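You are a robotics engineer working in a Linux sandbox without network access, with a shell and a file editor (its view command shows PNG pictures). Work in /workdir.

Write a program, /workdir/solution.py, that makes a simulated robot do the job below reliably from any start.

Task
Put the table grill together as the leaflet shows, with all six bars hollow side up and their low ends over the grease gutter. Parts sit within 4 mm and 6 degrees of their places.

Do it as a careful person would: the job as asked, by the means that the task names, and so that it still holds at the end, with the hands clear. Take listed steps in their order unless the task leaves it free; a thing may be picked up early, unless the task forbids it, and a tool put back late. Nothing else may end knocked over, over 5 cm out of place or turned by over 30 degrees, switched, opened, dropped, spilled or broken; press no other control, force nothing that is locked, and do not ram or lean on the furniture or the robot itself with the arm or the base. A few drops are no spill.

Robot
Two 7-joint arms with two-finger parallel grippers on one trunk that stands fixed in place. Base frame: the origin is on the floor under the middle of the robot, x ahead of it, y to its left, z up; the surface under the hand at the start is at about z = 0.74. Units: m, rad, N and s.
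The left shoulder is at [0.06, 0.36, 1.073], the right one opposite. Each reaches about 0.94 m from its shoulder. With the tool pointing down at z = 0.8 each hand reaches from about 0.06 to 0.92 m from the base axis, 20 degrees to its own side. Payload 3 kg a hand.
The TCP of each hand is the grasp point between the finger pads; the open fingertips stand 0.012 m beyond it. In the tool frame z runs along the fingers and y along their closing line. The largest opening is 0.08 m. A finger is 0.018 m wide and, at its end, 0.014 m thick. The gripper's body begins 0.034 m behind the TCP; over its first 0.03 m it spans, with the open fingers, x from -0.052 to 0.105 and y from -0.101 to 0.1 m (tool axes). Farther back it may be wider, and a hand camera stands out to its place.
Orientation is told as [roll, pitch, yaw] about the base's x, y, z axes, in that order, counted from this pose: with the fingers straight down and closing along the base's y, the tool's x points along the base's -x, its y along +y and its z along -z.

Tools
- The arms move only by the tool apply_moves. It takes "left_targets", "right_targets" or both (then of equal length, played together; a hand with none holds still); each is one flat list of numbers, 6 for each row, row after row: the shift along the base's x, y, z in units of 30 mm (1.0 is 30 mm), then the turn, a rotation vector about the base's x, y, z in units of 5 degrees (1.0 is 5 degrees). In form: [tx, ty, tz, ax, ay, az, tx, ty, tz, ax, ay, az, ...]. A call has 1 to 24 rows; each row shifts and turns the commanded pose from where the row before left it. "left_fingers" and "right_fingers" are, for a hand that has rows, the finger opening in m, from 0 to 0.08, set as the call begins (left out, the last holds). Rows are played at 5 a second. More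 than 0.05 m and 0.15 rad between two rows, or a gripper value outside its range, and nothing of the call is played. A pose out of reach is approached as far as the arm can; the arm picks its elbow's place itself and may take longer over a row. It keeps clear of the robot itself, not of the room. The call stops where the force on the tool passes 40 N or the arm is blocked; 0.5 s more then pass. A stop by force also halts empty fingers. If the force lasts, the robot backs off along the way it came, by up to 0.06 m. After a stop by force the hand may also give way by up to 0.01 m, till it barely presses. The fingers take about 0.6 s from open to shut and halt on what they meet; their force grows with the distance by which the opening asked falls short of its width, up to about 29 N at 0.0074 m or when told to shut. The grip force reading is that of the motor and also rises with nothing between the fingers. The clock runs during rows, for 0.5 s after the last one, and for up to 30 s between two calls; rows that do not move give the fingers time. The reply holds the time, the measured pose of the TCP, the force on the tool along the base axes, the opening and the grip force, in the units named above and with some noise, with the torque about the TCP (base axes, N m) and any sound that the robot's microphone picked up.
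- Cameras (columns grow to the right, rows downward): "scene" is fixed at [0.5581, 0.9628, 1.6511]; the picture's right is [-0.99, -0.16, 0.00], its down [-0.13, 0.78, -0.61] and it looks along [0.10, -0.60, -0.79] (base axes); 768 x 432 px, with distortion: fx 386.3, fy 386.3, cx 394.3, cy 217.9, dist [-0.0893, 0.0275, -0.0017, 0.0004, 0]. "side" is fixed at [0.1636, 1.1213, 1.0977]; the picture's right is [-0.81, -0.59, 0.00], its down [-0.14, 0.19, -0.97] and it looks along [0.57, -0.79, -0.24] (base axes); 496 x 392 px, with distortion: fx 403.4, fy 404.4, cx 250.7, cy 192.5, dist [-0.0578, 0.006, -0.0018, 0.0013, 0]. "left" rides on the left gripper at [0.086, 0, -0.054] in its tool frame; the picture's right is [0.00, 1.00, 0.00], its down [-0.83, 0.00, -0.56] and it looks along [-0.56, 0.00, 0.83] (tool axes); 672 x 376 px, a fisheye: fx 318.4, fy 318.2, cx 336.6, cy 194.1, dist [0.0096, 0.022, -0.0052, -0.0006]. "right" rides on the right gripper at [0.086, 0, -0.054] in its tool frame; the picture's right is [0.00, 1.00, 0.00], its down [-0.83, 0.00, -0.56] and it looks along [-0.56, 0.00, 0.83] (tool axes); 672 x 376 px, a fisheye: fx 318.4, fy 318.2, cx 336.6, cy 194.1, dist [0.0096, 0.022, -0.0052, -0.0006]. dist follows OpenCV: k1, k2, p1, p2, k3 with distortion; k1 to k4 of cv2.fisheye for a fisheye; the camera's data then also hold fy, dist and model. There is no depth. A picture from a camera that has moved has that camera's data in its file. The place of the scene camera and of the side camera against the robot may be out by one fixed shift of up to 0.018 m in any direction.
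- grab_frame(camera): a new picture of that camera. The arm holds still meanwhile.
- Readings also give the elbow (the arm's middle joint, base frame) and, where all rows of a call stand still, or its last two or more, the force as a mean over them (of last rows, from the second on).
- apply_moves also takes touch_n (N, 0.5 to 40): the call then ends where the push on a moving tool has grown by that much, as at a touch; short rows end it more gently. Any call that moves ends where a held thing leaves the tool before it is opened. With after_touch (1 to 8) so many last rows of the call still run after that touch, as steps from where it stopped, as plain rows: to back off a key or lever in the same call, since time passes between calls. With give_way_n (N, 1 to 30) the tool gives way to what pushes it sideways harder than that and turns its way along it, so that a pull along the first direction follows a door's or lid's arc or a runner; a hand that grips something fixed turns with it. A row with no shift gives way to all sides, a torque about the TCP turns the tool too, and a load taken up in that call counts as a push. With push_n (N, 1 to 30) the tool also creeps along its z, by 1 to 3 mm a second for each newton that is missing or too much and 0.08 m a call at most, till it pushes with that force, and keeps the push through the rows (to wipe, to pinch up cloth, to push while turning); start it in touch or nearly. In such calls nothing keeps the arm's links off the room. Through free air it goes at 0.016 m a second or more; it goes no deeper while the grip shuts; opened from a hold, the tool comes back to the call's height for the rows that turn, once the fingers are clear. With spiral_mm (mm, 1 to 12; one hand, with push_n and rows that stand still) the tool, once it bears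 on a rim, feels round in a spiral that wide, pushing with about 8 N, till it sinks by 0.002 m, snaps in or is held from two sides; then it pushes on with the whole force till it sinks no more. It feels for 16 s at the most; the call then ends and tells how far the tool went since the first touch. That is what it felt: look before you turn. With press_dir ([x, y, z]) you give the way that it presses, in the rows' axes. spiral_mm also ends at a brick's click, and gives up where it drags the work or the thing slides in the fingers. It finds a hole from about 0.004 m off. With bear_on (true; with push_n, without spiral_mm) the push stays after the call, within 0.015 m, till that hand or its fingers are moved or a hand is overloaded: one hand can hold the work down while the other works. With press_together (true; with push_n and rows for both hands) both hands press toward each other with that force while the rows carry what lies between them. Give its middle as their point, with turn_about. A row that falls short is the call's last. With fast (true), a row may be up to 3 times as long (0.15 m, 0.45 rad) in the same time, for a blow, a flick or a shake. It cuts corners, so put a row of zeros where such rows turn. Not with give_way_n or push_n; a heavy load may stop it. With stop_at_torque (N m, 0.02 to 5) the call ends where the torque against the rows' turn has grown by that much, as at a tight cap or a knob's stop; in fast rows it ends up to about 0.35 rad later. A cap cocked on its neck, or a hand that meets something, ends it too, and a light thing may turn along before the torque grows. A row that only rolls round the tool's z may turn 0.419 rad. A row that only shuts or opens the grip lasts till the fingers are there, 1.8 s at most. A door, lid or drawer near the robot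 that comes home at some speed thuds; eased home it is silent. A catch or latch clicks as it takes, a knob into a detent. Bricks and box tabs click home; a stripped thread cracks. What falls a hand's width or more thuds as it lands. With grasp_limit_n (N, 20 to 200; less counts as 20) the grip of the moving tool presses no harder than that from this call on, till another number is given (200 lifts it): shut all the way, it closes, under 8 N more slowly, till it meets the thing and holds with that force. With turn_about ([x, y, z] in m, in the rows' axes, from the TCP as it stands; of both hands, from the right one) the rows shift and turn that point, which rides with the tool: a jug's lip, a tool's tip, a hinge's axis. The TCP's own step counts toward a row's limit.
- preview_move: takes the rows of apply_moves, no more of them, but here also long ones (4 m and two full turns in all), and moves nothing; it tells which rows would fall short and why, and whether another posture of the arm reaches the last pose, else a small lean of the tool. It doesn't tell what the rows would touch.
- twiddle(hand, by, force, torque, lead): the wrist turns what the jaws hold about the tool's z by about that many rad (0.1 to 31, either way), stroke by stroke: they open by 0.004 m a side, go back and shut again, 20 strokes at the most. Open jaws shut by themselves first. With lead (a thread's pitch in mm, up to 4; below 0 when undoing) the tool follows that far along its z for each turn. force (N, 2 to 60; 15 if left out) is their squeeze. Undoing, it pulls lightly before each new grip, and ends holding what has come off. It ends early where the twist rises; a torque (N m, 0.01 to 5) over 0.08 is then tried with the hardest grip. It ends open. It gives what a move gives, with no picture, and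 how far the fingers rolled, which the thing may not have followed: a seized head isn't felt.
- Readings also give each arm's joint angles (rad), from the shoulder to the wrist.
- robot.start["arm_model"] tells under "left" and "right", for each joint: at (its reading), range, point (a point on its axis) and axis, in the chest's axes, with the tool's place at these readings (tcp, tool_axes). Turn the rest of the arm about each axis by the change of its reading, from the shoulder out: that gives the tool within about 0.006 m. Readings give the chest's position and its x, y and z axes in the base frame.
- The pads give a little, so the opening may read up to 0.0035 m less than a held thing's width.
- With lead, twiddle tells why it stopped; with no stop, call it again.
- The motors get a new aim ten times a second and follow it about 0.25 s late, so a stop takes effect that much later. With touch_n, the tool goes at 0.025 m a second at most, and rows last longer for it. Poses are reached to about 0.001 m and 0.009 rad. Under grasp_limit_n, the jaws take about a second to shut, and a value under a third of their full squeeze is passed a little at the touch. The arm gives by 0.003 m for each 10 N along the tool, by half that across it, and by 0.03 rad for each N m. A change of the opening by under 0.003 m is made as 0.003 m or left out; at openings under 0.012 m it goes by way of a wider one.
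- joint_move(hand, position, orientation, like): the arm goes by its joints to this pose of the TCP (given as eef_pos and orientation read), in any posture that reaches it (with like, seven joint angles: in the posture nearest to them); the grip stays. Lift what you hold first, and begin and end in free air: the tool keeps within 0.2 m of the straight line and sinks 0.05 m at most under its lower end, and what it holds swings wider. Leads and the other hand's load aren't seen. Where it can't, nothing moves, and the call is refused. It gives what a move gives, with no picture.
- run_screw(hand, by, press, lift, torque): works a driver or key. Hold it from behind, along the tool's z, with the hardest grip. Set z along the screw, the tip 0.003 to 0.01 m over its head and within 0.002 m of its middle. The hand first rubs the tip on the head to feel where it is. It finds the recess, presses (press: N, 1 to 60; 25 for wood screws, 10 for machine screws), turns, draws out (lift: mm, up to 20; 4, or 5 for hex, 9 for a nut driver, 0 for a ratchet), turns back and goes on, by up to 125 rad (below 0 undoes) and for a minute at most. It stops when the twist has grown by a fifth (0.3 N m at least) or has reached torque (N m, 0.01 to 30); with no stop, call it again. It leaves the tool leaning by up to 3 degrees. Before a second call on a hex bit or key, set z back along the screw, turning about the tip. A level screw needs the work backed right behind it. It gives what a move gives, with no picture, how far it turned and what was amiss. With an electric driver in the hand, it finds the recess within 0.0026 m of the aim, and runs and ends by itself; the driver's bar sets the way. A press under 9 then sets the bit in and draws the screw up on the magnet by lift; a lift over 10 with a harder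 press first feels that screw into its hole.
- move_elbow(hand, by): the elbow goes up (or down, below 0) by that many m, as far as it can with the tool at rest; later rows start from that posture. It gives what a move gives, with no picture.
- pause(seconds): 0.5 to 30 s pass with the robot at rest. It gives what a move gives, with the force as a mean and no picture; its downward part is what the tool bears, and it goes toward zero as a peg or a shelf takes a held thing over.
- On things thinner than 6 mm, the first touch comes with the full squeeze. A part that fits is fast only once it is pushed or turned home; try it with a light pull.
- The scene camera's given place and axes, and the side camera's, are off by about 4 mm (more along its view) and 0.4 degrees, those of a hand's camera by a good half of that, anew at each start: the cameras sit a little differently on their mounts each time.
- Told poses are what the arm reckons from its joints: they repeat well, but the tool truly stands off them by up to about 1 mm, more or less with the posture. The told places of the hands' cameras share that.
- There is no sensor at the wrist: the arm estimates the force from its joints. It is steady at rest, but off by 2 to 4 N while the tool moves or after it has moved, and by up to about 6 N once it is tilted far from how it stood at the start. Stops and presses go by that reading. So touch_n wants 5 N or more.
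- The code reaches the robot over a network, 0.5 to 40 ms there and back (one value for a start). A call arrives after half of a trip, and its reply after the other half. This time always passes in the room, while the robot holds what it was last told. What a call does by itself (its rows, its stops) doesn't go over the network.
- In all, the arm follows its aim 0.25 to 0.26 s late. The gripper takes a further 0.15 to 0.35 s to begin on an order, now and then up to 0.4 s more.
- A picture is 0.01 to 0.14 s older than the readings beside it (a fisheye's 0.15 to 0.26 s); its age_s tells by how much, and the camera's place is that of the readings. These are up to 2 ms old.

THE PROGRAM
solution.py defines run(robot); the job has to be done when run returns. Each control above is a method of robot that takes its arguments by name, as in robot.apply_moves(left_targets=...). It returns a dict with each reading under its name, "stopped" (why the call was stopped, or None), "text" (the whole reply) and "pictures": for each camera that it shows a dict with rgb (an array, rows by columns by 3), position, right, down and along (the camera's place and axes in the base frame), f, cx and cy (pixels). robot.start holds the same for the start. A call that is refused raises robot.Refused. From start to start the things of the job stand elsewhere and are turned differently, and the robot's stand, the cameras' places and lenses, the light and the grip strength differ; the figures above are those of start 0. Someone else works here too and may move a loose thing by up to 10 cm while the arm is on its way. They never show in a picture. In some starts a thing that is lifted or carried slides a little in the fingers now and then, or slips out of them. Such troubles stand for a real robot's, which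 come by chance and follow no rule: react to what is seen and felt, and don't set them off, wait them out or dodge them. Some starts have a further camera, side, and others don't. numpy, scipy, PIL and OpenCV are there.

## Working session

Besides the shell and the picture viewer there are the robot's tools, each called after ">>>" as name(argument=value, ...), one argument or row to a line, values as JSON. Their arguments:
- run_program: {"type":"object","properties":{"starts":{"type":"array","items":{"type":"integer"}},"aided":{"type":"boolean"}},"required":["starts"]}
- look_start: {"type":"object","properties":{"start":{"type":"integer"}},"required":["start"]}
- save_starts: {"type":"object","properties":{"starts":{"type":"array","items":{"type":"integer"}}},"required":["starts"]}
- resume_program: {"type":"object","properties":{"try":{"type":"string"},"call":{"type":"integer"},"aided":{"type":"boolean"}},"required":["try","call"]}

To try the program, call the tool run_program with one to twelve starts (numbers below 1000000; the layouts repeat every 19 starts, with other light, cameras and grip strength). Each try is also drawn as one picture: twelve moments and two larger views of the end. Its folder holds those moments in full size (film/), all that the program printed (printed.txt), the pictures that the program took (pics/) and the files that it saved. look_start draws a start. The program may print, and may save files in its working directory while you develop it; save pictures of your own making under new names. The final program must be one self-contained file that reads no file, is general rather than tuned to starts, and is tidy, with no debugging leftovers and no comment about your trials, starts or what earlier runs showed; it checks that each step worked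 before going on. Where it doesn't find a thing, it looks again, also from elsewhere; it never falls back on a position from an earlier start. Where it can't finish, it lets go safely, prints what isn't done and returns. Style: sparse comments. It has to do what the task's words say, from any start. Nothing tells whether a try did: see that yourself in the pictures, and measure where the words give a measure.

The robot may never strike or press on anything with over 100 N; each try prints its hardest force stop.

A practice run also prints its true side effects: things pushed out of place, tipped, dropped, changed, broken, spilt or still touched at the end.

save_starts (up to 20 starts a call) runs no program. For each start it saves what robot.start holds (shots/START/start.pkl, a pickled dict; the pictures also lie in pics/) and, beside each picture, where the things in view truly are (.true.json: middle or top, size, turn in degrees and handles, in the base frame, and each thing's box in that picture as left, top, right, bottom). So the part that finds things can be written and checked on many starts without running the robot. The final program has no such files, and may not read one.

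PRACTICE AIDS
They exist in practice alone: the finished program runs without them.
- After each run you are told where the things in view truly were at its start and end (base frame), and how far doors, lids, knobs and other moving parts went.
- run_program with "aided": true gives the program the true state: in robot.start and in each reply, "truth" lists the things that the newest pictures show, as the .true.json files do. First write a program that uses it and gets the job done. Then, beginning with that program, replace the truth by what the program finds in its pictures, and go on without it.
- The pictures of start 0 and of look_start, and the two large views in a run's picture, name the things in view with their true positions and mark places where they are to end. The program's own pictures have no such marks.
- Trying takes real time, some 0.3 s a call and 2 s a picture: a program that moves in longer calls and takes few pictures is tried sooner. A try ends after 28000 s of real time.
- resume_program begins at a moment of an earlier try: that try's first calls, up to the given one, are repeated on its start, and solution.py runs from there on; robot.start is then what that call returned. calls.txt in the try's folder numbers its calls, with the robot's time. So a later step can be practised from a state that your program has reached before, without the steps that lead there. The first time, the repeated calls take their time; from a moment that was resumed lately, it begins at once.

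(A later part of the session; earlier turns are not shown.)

View /workdir/runs/094_start415/film.png

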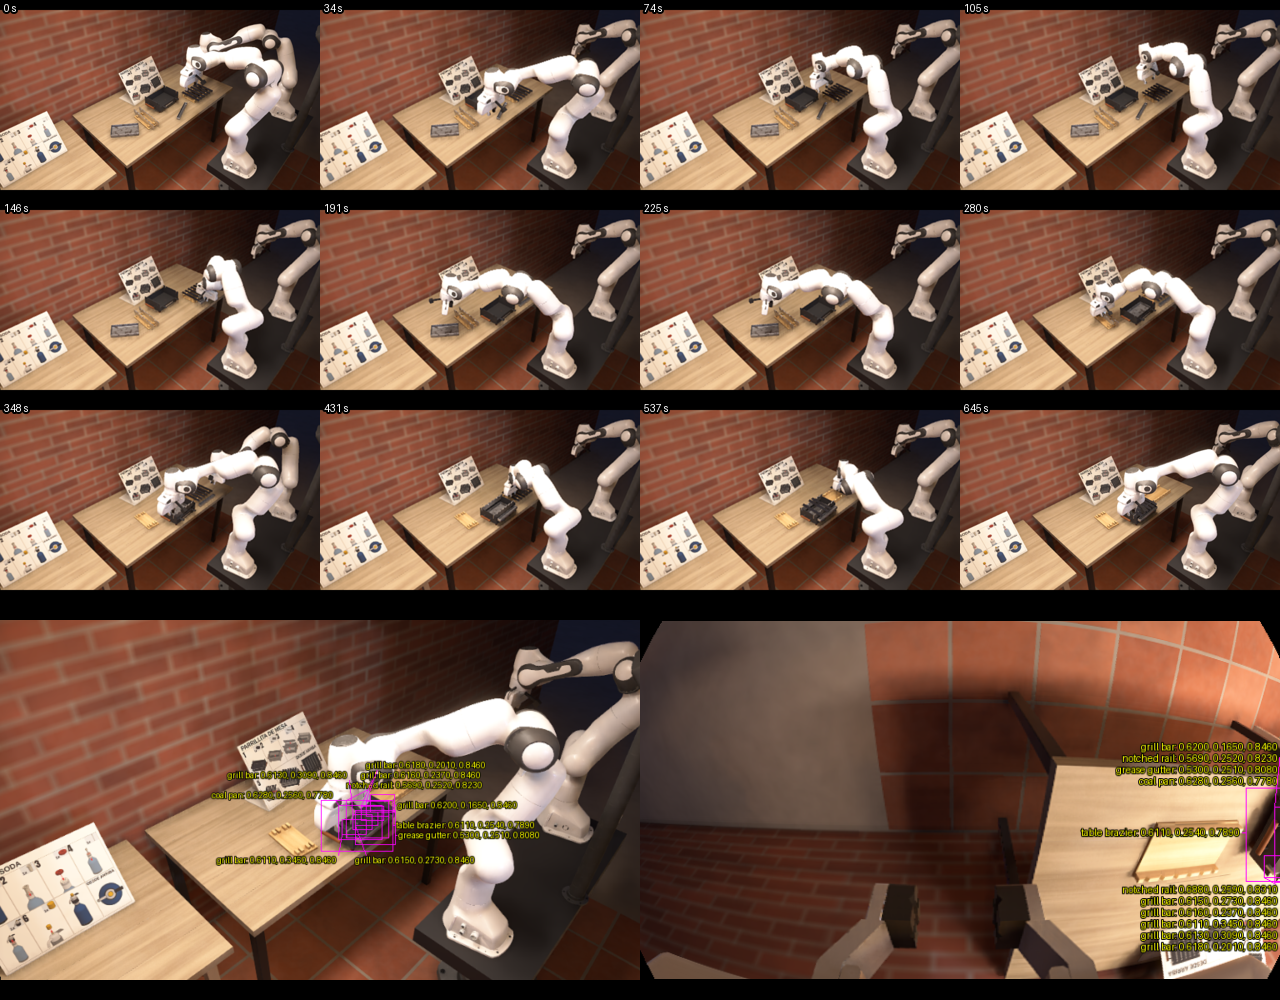

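```bash
cd /workdir && for d in runs/094_start*; do echo "== $d"; cat $d/printed.txt; done; sed -n 600,1200p solution.py
```

```text
== runs/094_start412
Trying again: the left arm was stopped on its way.
Trying again: the rail has left the fingers.
The grill is put together.
== runs/094_start413
Trying again: the coal pan is no longer where it was.
The grill is put together.
== runs/094_start414
Trying again: the gutter is no longer where it was.
The grill is put together.
== runs/094_start415
Trying again: the gutter has left the fingers.
Trying again: the left arm was stopped on its way.
Trying again: the coal pan has left the fingers.
Trying again: the gutter has left the fingers.
The grill is put together.
== runs/094_start416
The grill is put together.
== runs/094_start417
Trying again: the left arm was stopped on its way.
Trying again: the coal pan has left the fingers.
The grill is put together.
== runs/094_start418
The grill is put together.
== runs/094_start419
The grill is put together.
== runs/094_start420
The grill is put together.
== runs/094_start421
The grill is put together.
== runs/094_start422
Trying again: the gutter is no longer where it was.
The grill is put together.
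== runs/094_start423
Trying again: the brazier is no longer where it was.
The grill is put together.
        middle = np.arctan2(out[..., 1], out[..., 0]) - self.side * 45 * DEG
        twist = wrap(np.arctan2(-poses[..., 1, 0] - poses[..., 0, 1], poses[..., 1, 1] - poses[..., 0, 0]) - middle)
        return middle + twist, np.abs(twist)

    def reaches(self, pose, stretch=0.0):
        return self.slack(pose) > -stretch and self.heading(pose)[1] < self.TWIST + 20 * stretch

    def drawn_in(self, pose):
        """The pose, moved towards the shoulder as far as it takes to reach it."""
        inward = unit(self.shoulder[:2] - pose[:2, 3])
        while self.slack(pose) < -0.004:
            pose = shift(*0.004 * inward) @ pose
        return pose

    def between(self, a, b, step):
        ends = []
        for pose in (a, b):
            yaw = self.heading(pose)[0]
            ends.append(np.r_[pose[:3, 3], yaw, to_vector(turn(z=-yaw) @ pose @ DOWNWARD)[3:]])
        change = ends[1] - ends[0]
        count = int(max(np.linalg.norm(change[:3]) / step, np.linalg.norm(change[3:]) / min(3 * step, 0.12))) + 1
        return [shift(*v[:3]) @ turn(z=v[3]) @ turn(*v[4:]) @ DOWNWARD for v in np.linspace(*ends, count + 1)[1:]]

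    def play(self, poses, opening=None, touch=None):
        """Runs through the poses and comes to rest. Tells whether nothing stopped the arm."""
        rows, last = [], self.aim
        for pose in poses:
            move, spin = pose[:3, 3] - last[:3, 3], to_vector(pose @ inv(last))[3:]
            count = int(max(np.linalg.norm(move) / 0.048, np.linalg.norm(spin) / 0.14)) + 1
            rows += [np.r_[move / 0.03, spin / (5 * DEG)] / count] * count
            last = pose
        rows += [np.zeros(6)] * 2
        options = {} if touch is None else {"touch_n": touch}
        if opening is not None:
            options[self.name + "_fingers"] = float(opening)
        for i in range(0, len(rows), 24):
            reply = self.robot.apply_moves(**{self.name + "_targets": np.ravel(rows[i:i + 24]).tolist()}, **options)
            self.read(reply)
            if reply["stopped"]:
                self.aim = self.pose
                return False
        miss = to_vector(inv(last) @ self.pose)
        self.aim = last @ from_vector(miss * (0.3 if np.abs(miss[:3]).max() < 3 * MM else 1.0))
        return True

    def slide(self, pose, opening=None, touch=None, step=0.01):
        return self.play(self.between(self.aim, pose, step), opening, touch)

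    def follow(self, corners, step):
        return self.play(sum((self.between(a, b, step) for a, b in zip([self.aim] + corners, corners)), []))

    def fingers(self, opening):
        self.play([self.aim] * 2, opening)

    def travel(self, pose, opening=None):
        """Goes to a pose by way of the free air over the table's things."""
        corners = [self.aim] + [shift(z=max(self.CLEAR_Z - T[2, 3], 0)) @ T for T in (self.aim, pose)]
        path = self.between(*corners[:2], 0.02) + self.between(*corners[1:], 0.04)
        if not self.play([self.drawn_in(T) for T in path], opening):
            raise Trouble(f"the {self.name} arm was stopped on its way")
        if pose[2, 3] < self.CLEAR_Z and not self.feel_to(pose):
            raise Trouble(f"the {self.name} hand met something")

    def unwind(self):
        """Goes back to an easy posture if the upper arm has turned far round."""
        if max(abs(self.joints[0]), abs(self.joints[2])) > 1.8:
            self.travel(self.home)
            self.read(self.robot.joint_move(hand=self.name, position=self.home[:3, 3].tolist(),
                                            orientation=[0.0, 0.0, 0.0], like=self.easy_posture))
            self.aim = self.pose

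    def feel_to(self, pose, within=2 * MM):
        """A guarded straight move. One stop may be noise in the force reading, so it tries twice."""
        return any(self.slide(pose, touch=7.0) or np.linalg.norm((self.pose - pose)[:3, 3]) < within for _ in range(2))

    def overlook(self, point, tool, opening=None, distance=0.28):
        """Takes a picture of a point from above, with about the yaw of a given tool pose."""
        for tilt in (15, 5, -5, -15):
            pose = turn(z=self.heading(tool)[0]) @ turn(y=tilt * DEG) @ DOWNWARD
            pose = shift(*point - carry(pose, CAMERA + distance * SIGHT)) @ pose
            pose[2, 3] = max(pose[2, 3], self.CLEAR_Z)
            if self.slack(pose) > -0.02:
                break
        self.travel(pose, opening)
        return self.look()


def hand_cloud(opening, slim=False):
    """Points on the hand's underside, in the tool frame. Slim fingers stand for ones that go into a narrow gap."""
    def patch(xs, ys, z):
        return [(x, y, z) for x in xs for y in ys]

    gap = opening / 2 / MM
    points = []
    for z, across in ((12, [7] if slim else [1, 7, 13]), (-12, [12 if slim else 19]), (-22, [18 if slim else 24])):
        points += patch((-8, 0, 8), [side * (gap + y) for y in across for side in (-1, 1)], z)
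    points += patch(np.linspace(-24, 24, 7), np.linspace(-100, 100, 27), -34)
    points += patch((-32, 32), np.linspace(-104, 104, 14), -42) + patch((-24, 0, 24), (-106, 106), -44)
    points += patch((-54,), np.linspace(-30, 30, 9), -50)
    points += patch(np.linspace(70, 110, 6), np.linspace(-20, 20, 6), -42)
    return np.array(points) * MM


class Relief:
    """The height of a set of shapes over the ground plane of their frame."""

    CELL = 0.002

    def __init__(self, items, ground=0.0):
        points = np.vstack([carry(pose, shape.cloud) for shape, pose in items])
        self.low = points[:, :2].min(0) - 4 * self.CELL
        cells = np.round((points[:, :2] - self.low) / self.CELL).astype(int)
        heights = np.full(cells.max(0) + 5, ground, np.float32)
        np.maximum.at(heights, tuple(cells.T), points[:, 2])
        self.heights = cv2.dilate(heights, np.ones((3, 3)))

    def depths(self, poses, cloud):
        points, last = carry(poses, cloud), np.array(self.heights.shape) - 1
        cells = np.clip(((points[..., :2] - self.low) / self.CELL + 0.5).astype(int), 0, last)
        return self.heights[cells[..., 0], cells[..., 1]] - points[..., 2]

    def overlap(self, poses, cloud):
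        """How far the cloud would have to rise from each pose to come clear."""
        return self.depths(poses, cloud).max(-1)


TIPS = DOWNWARD @ shift(z=-0.012)


class Kind:
    """A sort of part: the ways to hold it, and its places in the brazier's frame."""

    def __init__(self, name, shape, places, play, walls, lever, tips, gap, width, drop, hover, ends=()):
        self.name, self.shape, self.places, self.play = name, shape, places, play
        self.gap, self.width, self.drop, self.hover = gap * MM, width * MM, drop * MM, hover * MM
        self.hand, self.slim_hand = hand_cloud(self.gap), hand_cloud(self.gap, slim=True)
        half, self.top = shape.points.max(0)[[0, 2]]
        self.rim = box_cloud((shape.points.max(0) + 3 * MM) * (1, 1, 0), 0.006) + self.top * UP
        self.room = box_cloud((shape.points.max(0) + 12 * MM) * (1, 1, 0), 0.012) + 5 * MM * UP
        own = Relief([(shape, np.eye(4))], -1.0)
        options = [(shift(x * MM, 0, tips[0] * MM) @ turn(z=90 * DEG) @ TIPS, 3.0) for x in ends]
        for x, y, tip, tilt in itertools.product(np.arange(-0.084, 0.085, 0.012), walls, tips, range(-30, 31, 10)):
            grip = shift(x, y * MM, (tip + 0.1 * abs(tilt)) * MM) @ turn(y=tilt * DEG) @ TIPS
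            if abs(x) < lever * MM and own.overlap(grip, self.hand[self.hand[:, 2] < -0.03]) < -3 * MM:
                end_unseen, shallow = half + x > 0.078, tip > tips[0]
                options.append((grip, (1.25 * x / lever / MM) ** 2 + (tilt / 25) ** 2 + end_unseen + 2 * shallow))
        self.grips, self.costs = map(np.array, zip(*options))


class FlatKind(Kind):
    """A rail that has fallen over. It is held across its width, at a tooth that leaves room for a second hand."""

    def __init__(self):
        super().__init__("rail", FLAT_RAIL, [], None, (0,), lever=38, tips=[0], gap=54, width=42, drop=0, hover=0)
        at_tooth = np.abs(self.grips[:, 0, 3]) > 0.035
        self.grips, self.costs = self.grips[at_tooth], self.costs[at_tooth]
        self.slim_hand = self.hand - (0, 0, 4 * MM)


PAN_KIND = Kind("coal pan", PAN, [PAN_PLACE], spread(4, 4, 0.3, 0, 0, 2), (-53.5, 53.5),
                lever=62, tips=[13], gap=12, width=2.9, drop=5, hover=50)
RAIL_KIND = Kind("rail", RAIL, RAIL_PLACES, spread(3, 0.7, 0.3, 0.5, 0, 0.3), (0,),
                 lever=38, tips=[18, 23], gap=18, width=6, drop=2, hover=42)
GUTTER_KIND = Kind("gutter", GUTTER, [GUTTER_PLACE], spread(4, 1.5, 0.3, 0, 0, 0.7), (-12.5, 12.5),
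                   lever=86, tips=[7], gap=11, width=2.9, drop=4, hover=25, ends=(-108.5, 108.5))
BAR_KIND = Kind("bar", BAR, BAR_PLACES, spread(4, 0.3, 0.3, 0, 0, 0.1), (0,),
                lever=74, tips=[7.5], gap=27, width=23.5, drop=15, hover=25)
FLAT_KIND = FlatKind()
RAIL_KINDS = [RAIL_KIND, FLAT_KIND]
KINDS = [PAN_KIND, *RAIL_KINDS, GUTTER_KIND, BAR_KIND]
LEVEL = [np.eye(4)]
LEANS = [shift(z=RAIL_KIND.top) @ turn(x=roll * DEG) @ shift(z=-RAIL_KIND.top) for roll in (-25, 25)]
# How high over the table a fallen rail is looked for, and at which leans.
LIES = {RAIL_KIND: [(0.004, LEANS), (0.024, LEVEL)], FLAT_KIND: [(0.008, LEVEL), (0.024, LEVEL)]}
HALF_TURNS = np.array([np.eye(4), turn(z=np.pi)])


def facing(goal, pose):
    """The goal, turned round if that brings it nearer to the pose. Each part looks the same both ways."""
    return goal @ HALF_TURNS[int(goal[:3, 0] @ pose[:3, 0] < 0)]


def close(pose, goal, mm, degrees):
    miss = to_vector(inv(facing(goal, pose)) @ pose)
    return np.linalg.norm(miss[:3]) < mm * MM and np.linalg.norm(miss[3:]) < degrees * DEG


def on_table(pose):
    return shift(*pose[:2, 3], TABLE_Z) @ turn(z=np.arctan2(pose[1, 0], pose[0, 0]))


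def resting(pose):
    """Where a fallen rail ends up when it is slid off what it leans on."""
    return pose if abs(pose[2, 1]) < 0.1 else on_table(pose)


def either_way(shape, guess, views, doubt, blockers):
    return max((Fit(shape, guess @ half, views, doubt, blockers) for half in HALF_TURNS), key=lambda fit: fit.merit)


def outdone(fit, shape, views, doubt, blockers):
    """Whether a shape fits clearly better further along its length, where its long edges match just as well."""
    rivals = (Fit(shape, fit.pose @ shift(side * far), views, doubt, blockers)
              for far in np.arange(0.014, 0.1, 0.014) for side in (-1, 1))
    return fit.merit < 1.6 and any(rival.merit > fit.merit + 0.15 and rival.count > 0.4 * fit.count
                                   and not close(rival.pose, fit.pose, 6, 180) for rival in rivals)


class Thing:
    """Something that lies on the table, or in its seat on a carrier: a stand, the brazier or a hand."""

    def __init__(self, name, shape, kind=None, seat=None, carrier=None):
        self.name, self.shape, self.seat, self.carrier = name, shape, seat, carrier
        self.become(kind)
        self.place, self.lost, self.askew, self.corrections = None, seat is None, False, 0
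        self.failed_grips, self.missed_at = [], []

    @property
    def pose(self):
        return self.seat if self.carrier is None else self.carrier.pose @ self.seat

    @property
    def held(self):
        return isinstance(self.carrier, Arm)

    @property
    def flat(self):
        return self.kind is FLAT_KIND

    @property
    def settled(self):
        """The pose of a loose thing. All but a rail stand level on the table."""
        return self.pose if self.kind in RAIL_KINDS else on_table(self.pose)

    def doubt(self, berth):
        fallen = self.kind in RAIL_KINDS and berth.carrier is None
        return spread(4, 4, 8, 8, 2, 1.5) if fallen else spread(4, 4, 0.7, 0, 0, 1.5)

    def become(self, kind, lean=0.0):
        """A rail may lean further than its pose says. Fingers that open wide enough raise it by that as they shut."""
        self.kind, self.leans = kind, bool(lean)
        if self.leans:
            self.shape = joined([(kind.shape, turn(x=lean))])
            self.gap = kind.gap + 1.7 * kind.top * abs(np.sin(lean))
            self.hand = hand_cloud(self.gap)
        elif kind:
            self.shape, self.gap, self.hand = kind.shape, kind.gap, kind.slim_hand

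    def sits(self, mm, degrees):
        return self.place is not None and close(self.seat, self.kind.places[self.place], mm, degrees)

    def put(self, pose, carrier=None):
        self.seat, self.carrier = pose if carrier is None else inv(carrier.pose) @ pose, carrier


class Berth:
    """Where a part is to go: a seat on the table or on a carrier, which may be one of its kind's places."""

    def __init__(self, seat, carrier=None, place=None):
        self.seat, self.carrier, self.place = seat, carrier, place

    pose = Thing.pose


class Scene:
    """What is known of the things on the table."""

    def __init__(self):
        self.front = None
        self.brazier = Thing("brazier", BRAZIER)
        self.stands = [Thing("bar stand", BAR_STAND), Thing("rail stand", RAIL_STAND)]
        self.parts = [Thing("coal pan", PAN, PAN_KIND)]
        self.parts += [Thing("rail", RAIL, RAIL_KIND, seat, self.stands[1]) for seat in RAIL_SEATS]
        self.parts += [Thing("gutter", GUTTER, GUTTER_KIND)]
        self.parts += [Thing("bar", BAR, BAR_KIND, seat, self.stands[0]) for seat in BAR_SEATS]
        self.things = [self.brazier] + self.stands + self.parts
        self.berths = {kind: [Berth(part.seat, part.carrier) for part in self.todo(kind) if part.carrier]
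                       + [Berth(seat, self.brazier, i) for i, seat in enumerate(kind.places)] for kind in KINDS}

    def todo(self, kind=None):
        return [part for part in self.parts if part.place is None and kind in (None, part.kind)]

    def next_kind(self):
< truncated lines 320-374 >
...er other things."""
        return np.mean(self.taken.depths(pose, points) > 0.006) if self.others else 0.0

    def free(self, pose):
        inside = self.scene.inside_edge(carry(pose, self.shape.points)[:, None])
        return -0.12 < inside.min() and inside.max() < 0.52 and self.buried(pose, self.shape.points) <= 0.15

    def fit(self, berth, views):
        """The best fit from a guess, or None if that is where something else stands."""
        fit = either_way(self.shape, berth.pose, views, self.doubt(berth), self.others)
        return fit if berth.carrier or self.buried(fit.pose, self.shape.cloud) < 0.4 else None

    def rate(self, berths, views):
        found = []
        for berth in berths:
            points = carry(berth.pose, self.shape.points[::5])
            shown = {view: view.sees(points, self.others).mean() for view in views}
            view = max(shown, key=lambda view: shown[view] - np.linalg.norm(view.eye - berth.pose[:3, 3]))
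            enough = shown[view] > max(0.3, 0 if berth.carrier else 0.7 * view.sees(points).mean())
            if fit := enough and self.fit(berth, [view]):
                found.append((fit.merit, self, berth if berth.carrier else Berth(fit.pose)))
        return found

    def guesses(self, plan):
        """A list of (merit, this search, berth). A rail's notches fit nearly as well a step further on."""
        found = self.rate([Berth(pose @ lean) for height, leans in LIES.get(self.kind, [(0, LEVEL)])
                           for pose in plan.candidates(self.shape, shift(z=TABLE_Z + height), 10, self.free)
                           for lean in leans], plan.views)
        if self.kind in RAIL_KINDS:
            found += self.rate([Berth(berth.pose @ shift(0.036 * notches))
                                for _, _, berth in ranked(found)[:3] for notches in (-2, -1, 1, 2)], plan.views)
        empty = [berth for berth in self.scene.berths.get(self.kind, []) if not any(
            shape is self.kind.shape and close(pose, berth.pose, 15, 180) for shape, pose in self.others)]
        return found + self.rate(empty, plan.views)


def ranked(guesses):
    """The likely guesses, the best first and each once. A seat comes before the same pose off it."""
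    kept = []
    for merit, search, berth in sorted(guesses, key=lambda guess: -guess[0] - 0.2 * bool(guess[2].carrier)):
        if merit > 0.9 and (berth.carrier or not any(close(berth.pose, other.pose, 4, 5) for _, _, other in kept)):
            kept.append((merit, search, berth))
    return kept


def outline(x, y, z, centre=(0, 0)):
    return box_cloud(np.array([x, y, 0]) * MM, 0.012) + np.array([*centre, z]) * MM


def leaning(degrees):
    """A tool pose that leans towards -y, with the fingertips' lower edge at the origin."""
    return turn(x=degrees * DEG) @ turn(z=-90 * DEG) @ TIPS @ shift(0.009)


FOOTPRINT = np.vstack([outline(124, 89, 5), outline(160, 51, 46), outline(115, 20, 48, (0, -105))])
FEET = outline(106, 70, 0)
LEGS = Shape([(frame, half) for frame, half in BRAZIER.boxes if frame[2, 3] < 0.015])
PINCHES = [shift(x * MM, y * MM, z * MM) @ turn(z=yaw * DEG) @ turn(x=lean * DEG) @ DOWNWARD for lean in (0, -14, 14)
           for x, y, z, yaw in [(0, -81, 57, 0), (-35, -81, 57, 0), (35, -81, 57, 0), (0, 81, 72, 0),
                                (-116, 0, 90, 90), (116, 0, 90, 90)]]
PINCH_OPENING = 0.016
DIP = leaning(50)
DIP_OPENING = 0.04
# Fingertips behind a wall of the brazier reach further than a pinch, but can only pull.
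HOOKS = [turn(z=yaw * DEG) @ shift(0, (17 - wall) * MM, (top - 10) * MM) @ leaning(42)
         for yaw, wall, top in ((0, 83, 62), (180, 83, 80), (90, 118, 98), (-90, 118, 98))]
# Where fingertips go into a tray, to pull it along -y.
DIPS = {GUTTER_KIND: [shift(x, 0, 0.007) for x in np.linspace(-0.03, 0.03, 5)],
        PAN_KIND: [shift(0, -0.03, 0.012), turn(z=90 * DEG) @ shift(0, -0.077, 0.012)]}
PRESS_OPENING = 0.012
PRESSING_HAND = np.vstack([hand_cloud(PRESS_OPENING), box_cloud(np.array([0.036, 0.11, 0.04]), 0.02) - 0.09 * UP])
WRIST = box_cloud(np.full(3, 0.06), 0.015)
PRESSES = np.array([shift(x, 0, FLAT_KIND.top) @ turn(z=yaw * DEG) @ turn(y=tilt * DEG) @ TIPS
                    @ shift(np.sign(tilt) * 0.009) for x in np.arange(-0.108, 0.11, 0.036)
                    for yaw in range(0, 360, 30) for tilt in (0, -15, 15, 30, 45)])


@functools.lru_cache(None)
def built_up(kind, without=None):
    """The brazier's relief with the parts up to this kind in their places."""
    return Relief([(BRAZIER, np.eye(4))] + [(k.shape, place) for k in KINDS[:KINDS.index(kind) + 1]
                                            for i, place in enumerate(k.places) if (k, i) != (kind, without)])


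@functools.lru_cache(None)
def placings(kind, place):
    """Tool poses for a place, in the brazier's frame, and the cost of having to let go above it."""
    tools = kind.places[place] @ HALF_TURNS[:, None] @ kind.grips
    rise = built_up(kind, place).overlap(tools, kind.hand)
    return tools, np.where(rise < kind.drop, np.clip(rise + 2 * MM, 0, None) * 100, np.inf)


def strain(arm, tools):
    """A cost that grows near the arm's limits and is infinite beyond them."""
    slack, twist = arm.slack(tools), arm.heading(tools)[1]
    cost = np.clip(1 - slack / 0.02, 0, 1) ** 2 + 0.2 * (twist / arm.TWIST) ** 2
    return np.where((slack > 0) & (twist < arm.TWIST), cost, np.inf)


def pressing(arm, tools, around):
    """The strain of pressing with the fingertips. A hand that leans far over has its back and wrist to mind, too."""
    wrists = arm.wrist(tools)[..., None, :] + WRIST
    overlap = np.maximum(around.overlap(tools, PRESSING_HAND), around.overlap(np.eye(4), wrists))
    return np.where(overlap < -2 * MM, strain(arm, tools), np.inf)


class Planner:
    """Chooses arms and grips, and where the brazier has to stand for them."""

    BLOCKED = 100.0
    DRAG = 3.0
    CLEARING = 4.0
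    OVERHUNG = 6.0

    def __init__(self, scene, arms):
        self.scene, self.arms = scene, arms
        self.gutter = next((part for part in scene.todo(GUTTER_KIND) if part.carrier is None), None)
        self.reliefs = {}

    def around(self, part):
        if part not in self.reliefs:
            later = KINDS[KINDS.index(part.kind):] + [None]
            self.reliefs[part] = self.scene.relief([t for t in self.scene.loose() if t is not part and t.kind in later])
        return self.reliefs[part]

    def pick_costs(self, part, pose, around, brazier):
        """Costs by arm, half turn and grip."""
        kind = part.kind
        tools = pose @ HALF_TURNS[:, None] @ kind.grips
        costs = np.array([strain(arm, tools) for arm in self.arms])
        near = np.isfinite(costs).any(0)
        overlap = np.zeros(near.shape)
        overlap[near] = np.maximum(around.overlap(tools[near], part.hand),
                                   built_up(kind, 0).overlap(inv(brazier) @ tools[near], part.hand))
        overhung = built_up(kind, 0).overlap(inv(brazier) @ pose, kind.rim) > 0
        return np.where(overlap < -1 * MM, costs + self.OVERHUNG * overhung, np.inf)

    def way_out(self, part):
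        """The shortest level shift that takes a part out from under whatever overhangs it."""
        around = self.scene.relief([thing for thing in self.scene.things if thing is not part])
        shifts = np.array([shift(far * np.cos(way), far * np.sin(way))
                           for far in np.arange(0, 0.08, 0.01) for way in np.arange(16) * np.pi / 8])
        return shifts[np.argmax(around.overlap(shifts @ part.pose, part.kind.rim) < 0.01)]

    def shunned(self, part, grips):
        """Costs by arm, half turn and grip for being like a grip that has failed on the part."""
        costs = np.zeros((2, 2, len(grips)))
        for arm, failed in part.failed_grips:
            apart = (HALF_TURNS[:, None] @ grips - failed)[..., :3, :] * (1, 1, 1, 25)
            costs[self.arms.index(arm)] += 2 * np.exp(-(apart ** 2).sum((2, 3)))
        return costs

    def place_costs(self, kind, place, brazier):
        tools, costs = placings(kind, place)
        return np.array([strain(arm, brazier @ tools) + costs + kind.costs for arm in self.arms])

    def pairing(self, kind, brazier):
        """Pairs the parts of a kind with its free places: a list of (cost, part, place)."""
        parts, places = self.scene.todo(kind), self.scene.free_places(kind)
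        picks = [self.pick_costs(part, part.pose, self.around(part), brazier).min(1) for part in parts]
        puts = [self.place_costs(kind, place, brazier).min(1) for place in places]
        table = np.reshape([min((a + b).min(), self.BLOCKED) for a in picks for b in puts], (len(parts), len(places)))
        return [(table[i, j], parts[i], places[j]) for i, j in zip(*linear_sum_assignment(table))]

    def drag(self, goal):
        """The best (cost, arm, grip, whether it only hooks) for sliding the brazier to the goal."""
        brazier = self.scene.brazier.pose
        move = inv(brazier)[:2, :2] @ (goal - brazier)[:2, 3]
        way = unit(move)
        options = [(np.inf, None, None, False)]
        for arm, (grip, hooks) in itertools.product(self.arms, self.handholds):
            if not hooks or way @ unit(grip[:2, 2]) < -0.95 and np.linalg.norm(move) < 0.11:
                lever = abs(grip[0, 3] * way[1] - grip[1, 3] * way[0])
                awkward = (lever / 0.07) ** 2 + (8 if hooks else 50 * (1 + grip[2, 2]))
                options.append((strain(arm, np.array([brazier, goal]) @ grip).max() + awkward, arm, grip, hooks))
        return min(options, key=lambda option: option[0])

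    def handholds(self):
        scene = self.scene
        riders, pose = scene.riders(scene.brazier), scene.brazier.pose
        grips = PINCHES + [part.seat @ shift(x, 0, 0.032) @ DOWNWARD for part in riders
                           if part.kind is RAIL_KIND and part.place is not None for x in np.arange(-0.09, 0.1, 0.018)]
        holds = [(grip @ half, False) for grip in grips for half in HALF_TURNS] + [(hook, True) for hook in HOOKS]
        hands = {False: hand_cloud(PINCH_OPENING, slim=True), True: hand_cloud(DIP_OPENING)}
        relief = scene.relief(scene.loose() + [scene.brazier] + riders)
        return [(grip, hooks) for grip, hooks in holds if relief.overlap(pose @ grip, hands[hooks]) < 0]

    def runs_into(self, relief, goal):
        """Whether the brazier would meet something on its way. It may move off from what is close to it."""
        start = self.scene.brazier.pose
        near = relief.overlap(np.linspace(start, goal, int(np.linalg.norm(goal - start) / 0.01) + 2), FOOTPRINT) > 0
        return near[3 * near[0]:].any()

    def clearing(self):
        """The cost of setting the gutter aside."""
        picks = self.pick_costs(self.gutter, self.gutter.pose, self.around(self.gutter), self.scene.brazier.pose)
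        return self.CLEARING if np.isfinite(picks).any() else np.inf

    def judge(self, goal, in_the_way):
        """The cost of the rest of the job with the brazier at the goal, and whether the gutter must be set aside."""
        total, clear = 0.0, False
        for rank, kind in enumerate(kind for kind in KINDS if kind.places):
            costs = [cost for cost, _, _ in self.pairing(kind, goal)]
            if kind is GUTTER_KIND and self.gutter:
                if goal is not self.scene.brazier.pose:
                    overshot = shift(*0.012 * unit((self.gutter.pose - goal)[:2, 3])) @ goal
                    costs = [max(costs[0], self.pairing(kind, overshot)[0][0])]
                aside = min(self.place_costs(kind, 0, goal).min(), self.BLOCKED) + self.clearing
                clear = in_the_way or aside < costs[0]
                costs = [aside] if clear else costs
            total += sum(cost * (1 if cost < self.BLOCKED else 7 ** (3 - rank)) for cost in costs)
        return total, clear

    def stations(self):
        """Places for the brazier, the best first: (cost, pose, whether the gutter must be set aside)."""
        scene, here = self.scene, self.scene.brazier.pose
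        fixed = scene.relief([thing for thing in scene.loose() if thing is not self.gutter])
        gutter = self.gutter and scene.relief([self.gutter])
        cost, clear = self.judge(here, False)
        found = [(cost, here, clear)]
        for dx, dy in itertools.product(np.arange(-0.28, 0.09, 0.02), np.arange(-0.16, 0.17, 0.02)):
            goal, length = shift(dx, dy) @ here, np.hypot(dx, dy)
            if length < 0.03 or not 0.03 < scene.inside_edge(carry(goal, FEET)) < 0.23 or self.runs_into(fixed, goal):
                continue
            effort = self.DRAG + 5 * length + self.drag(goal)[0]
            if effort < cost:
                rest, clear = self.judge(goal, gutter and self.runs_into(gutter, goal))
                found.append((effort + rest, goal, clear))
        return sorted([station for station in found if station[0] < np.inf], key=lambda station: station[0])

    def transfer(self, part, pick_costs, place_costs):
        """The best (cost, arm, grip in the part's frame, half turn at the place)."""
        total = pick_costs[:, :, None] + place_costs[:, None]
        arm, before, after, grip = np.unravel_index(total.argmin(), total.shape)
        return total.min(), self.arms[arm], HALF_TURNS[before] @ part.kind.grips[grip], HALF_TURNS[before ^ after]

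    def next_step(self):
        """The next arm, part, grip and berth, or None if no part can be done from here."""
        scene, brazier = self.scene, self.scene.brazier.pose
        kind = scene.next_kind()
        if kind is FLAT_KIND:
            return self.lift_flat(scene.todo(kind)[0])
        pairs = [pair for pair in self.pairing(kind, brazier) if pair[0] < self.BLOCKED]
        if not pairs:
            return None
        _, part, place = min(pairs, key=lambda pair: (scene.neighbours(pair[1]), pair[0]))
        picks = self.pick_costs(part, part.pose, self.around(part), brazier) + self.shunned(part, kind.grips)
        _, arm, grip, half = self.transfer(part, picks, self.place_costs(kind, place, brazier))
        return arm, part, grip, Berth(kind.places[place] @ half, scene.brazier, place)

    def rail_arm(self):
        return min(self.arms, key=lambda arm: np.linalg.norm(arm.shoulder - self.scene.stands[1].pose[:3, 3]))

    def lift_costs(self, rail, pose):
        """Costs by half turn and grip of lifting a fallen rail from a pose."""
        costs = self.pick_costs(rail, pose, self.around(rail), self.scene.brazier.pose)
        return (costs + FLAT_KIND.costs + self.shunned(rail, FLAT_KIND.grips))[self.arms.index(self.rail_arm())]

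    def lift_flat(self, rail):
        costs = self.lift_costs(rail, rail.pose)
        half, grip = np.unravel_index(costs.argmin(), costs.shape)
        return costs.min() < np.inf and (self.rail_arm(), rail, HALF_TURNS[half] @ FLAT_KIND.grips[grip], None)
```

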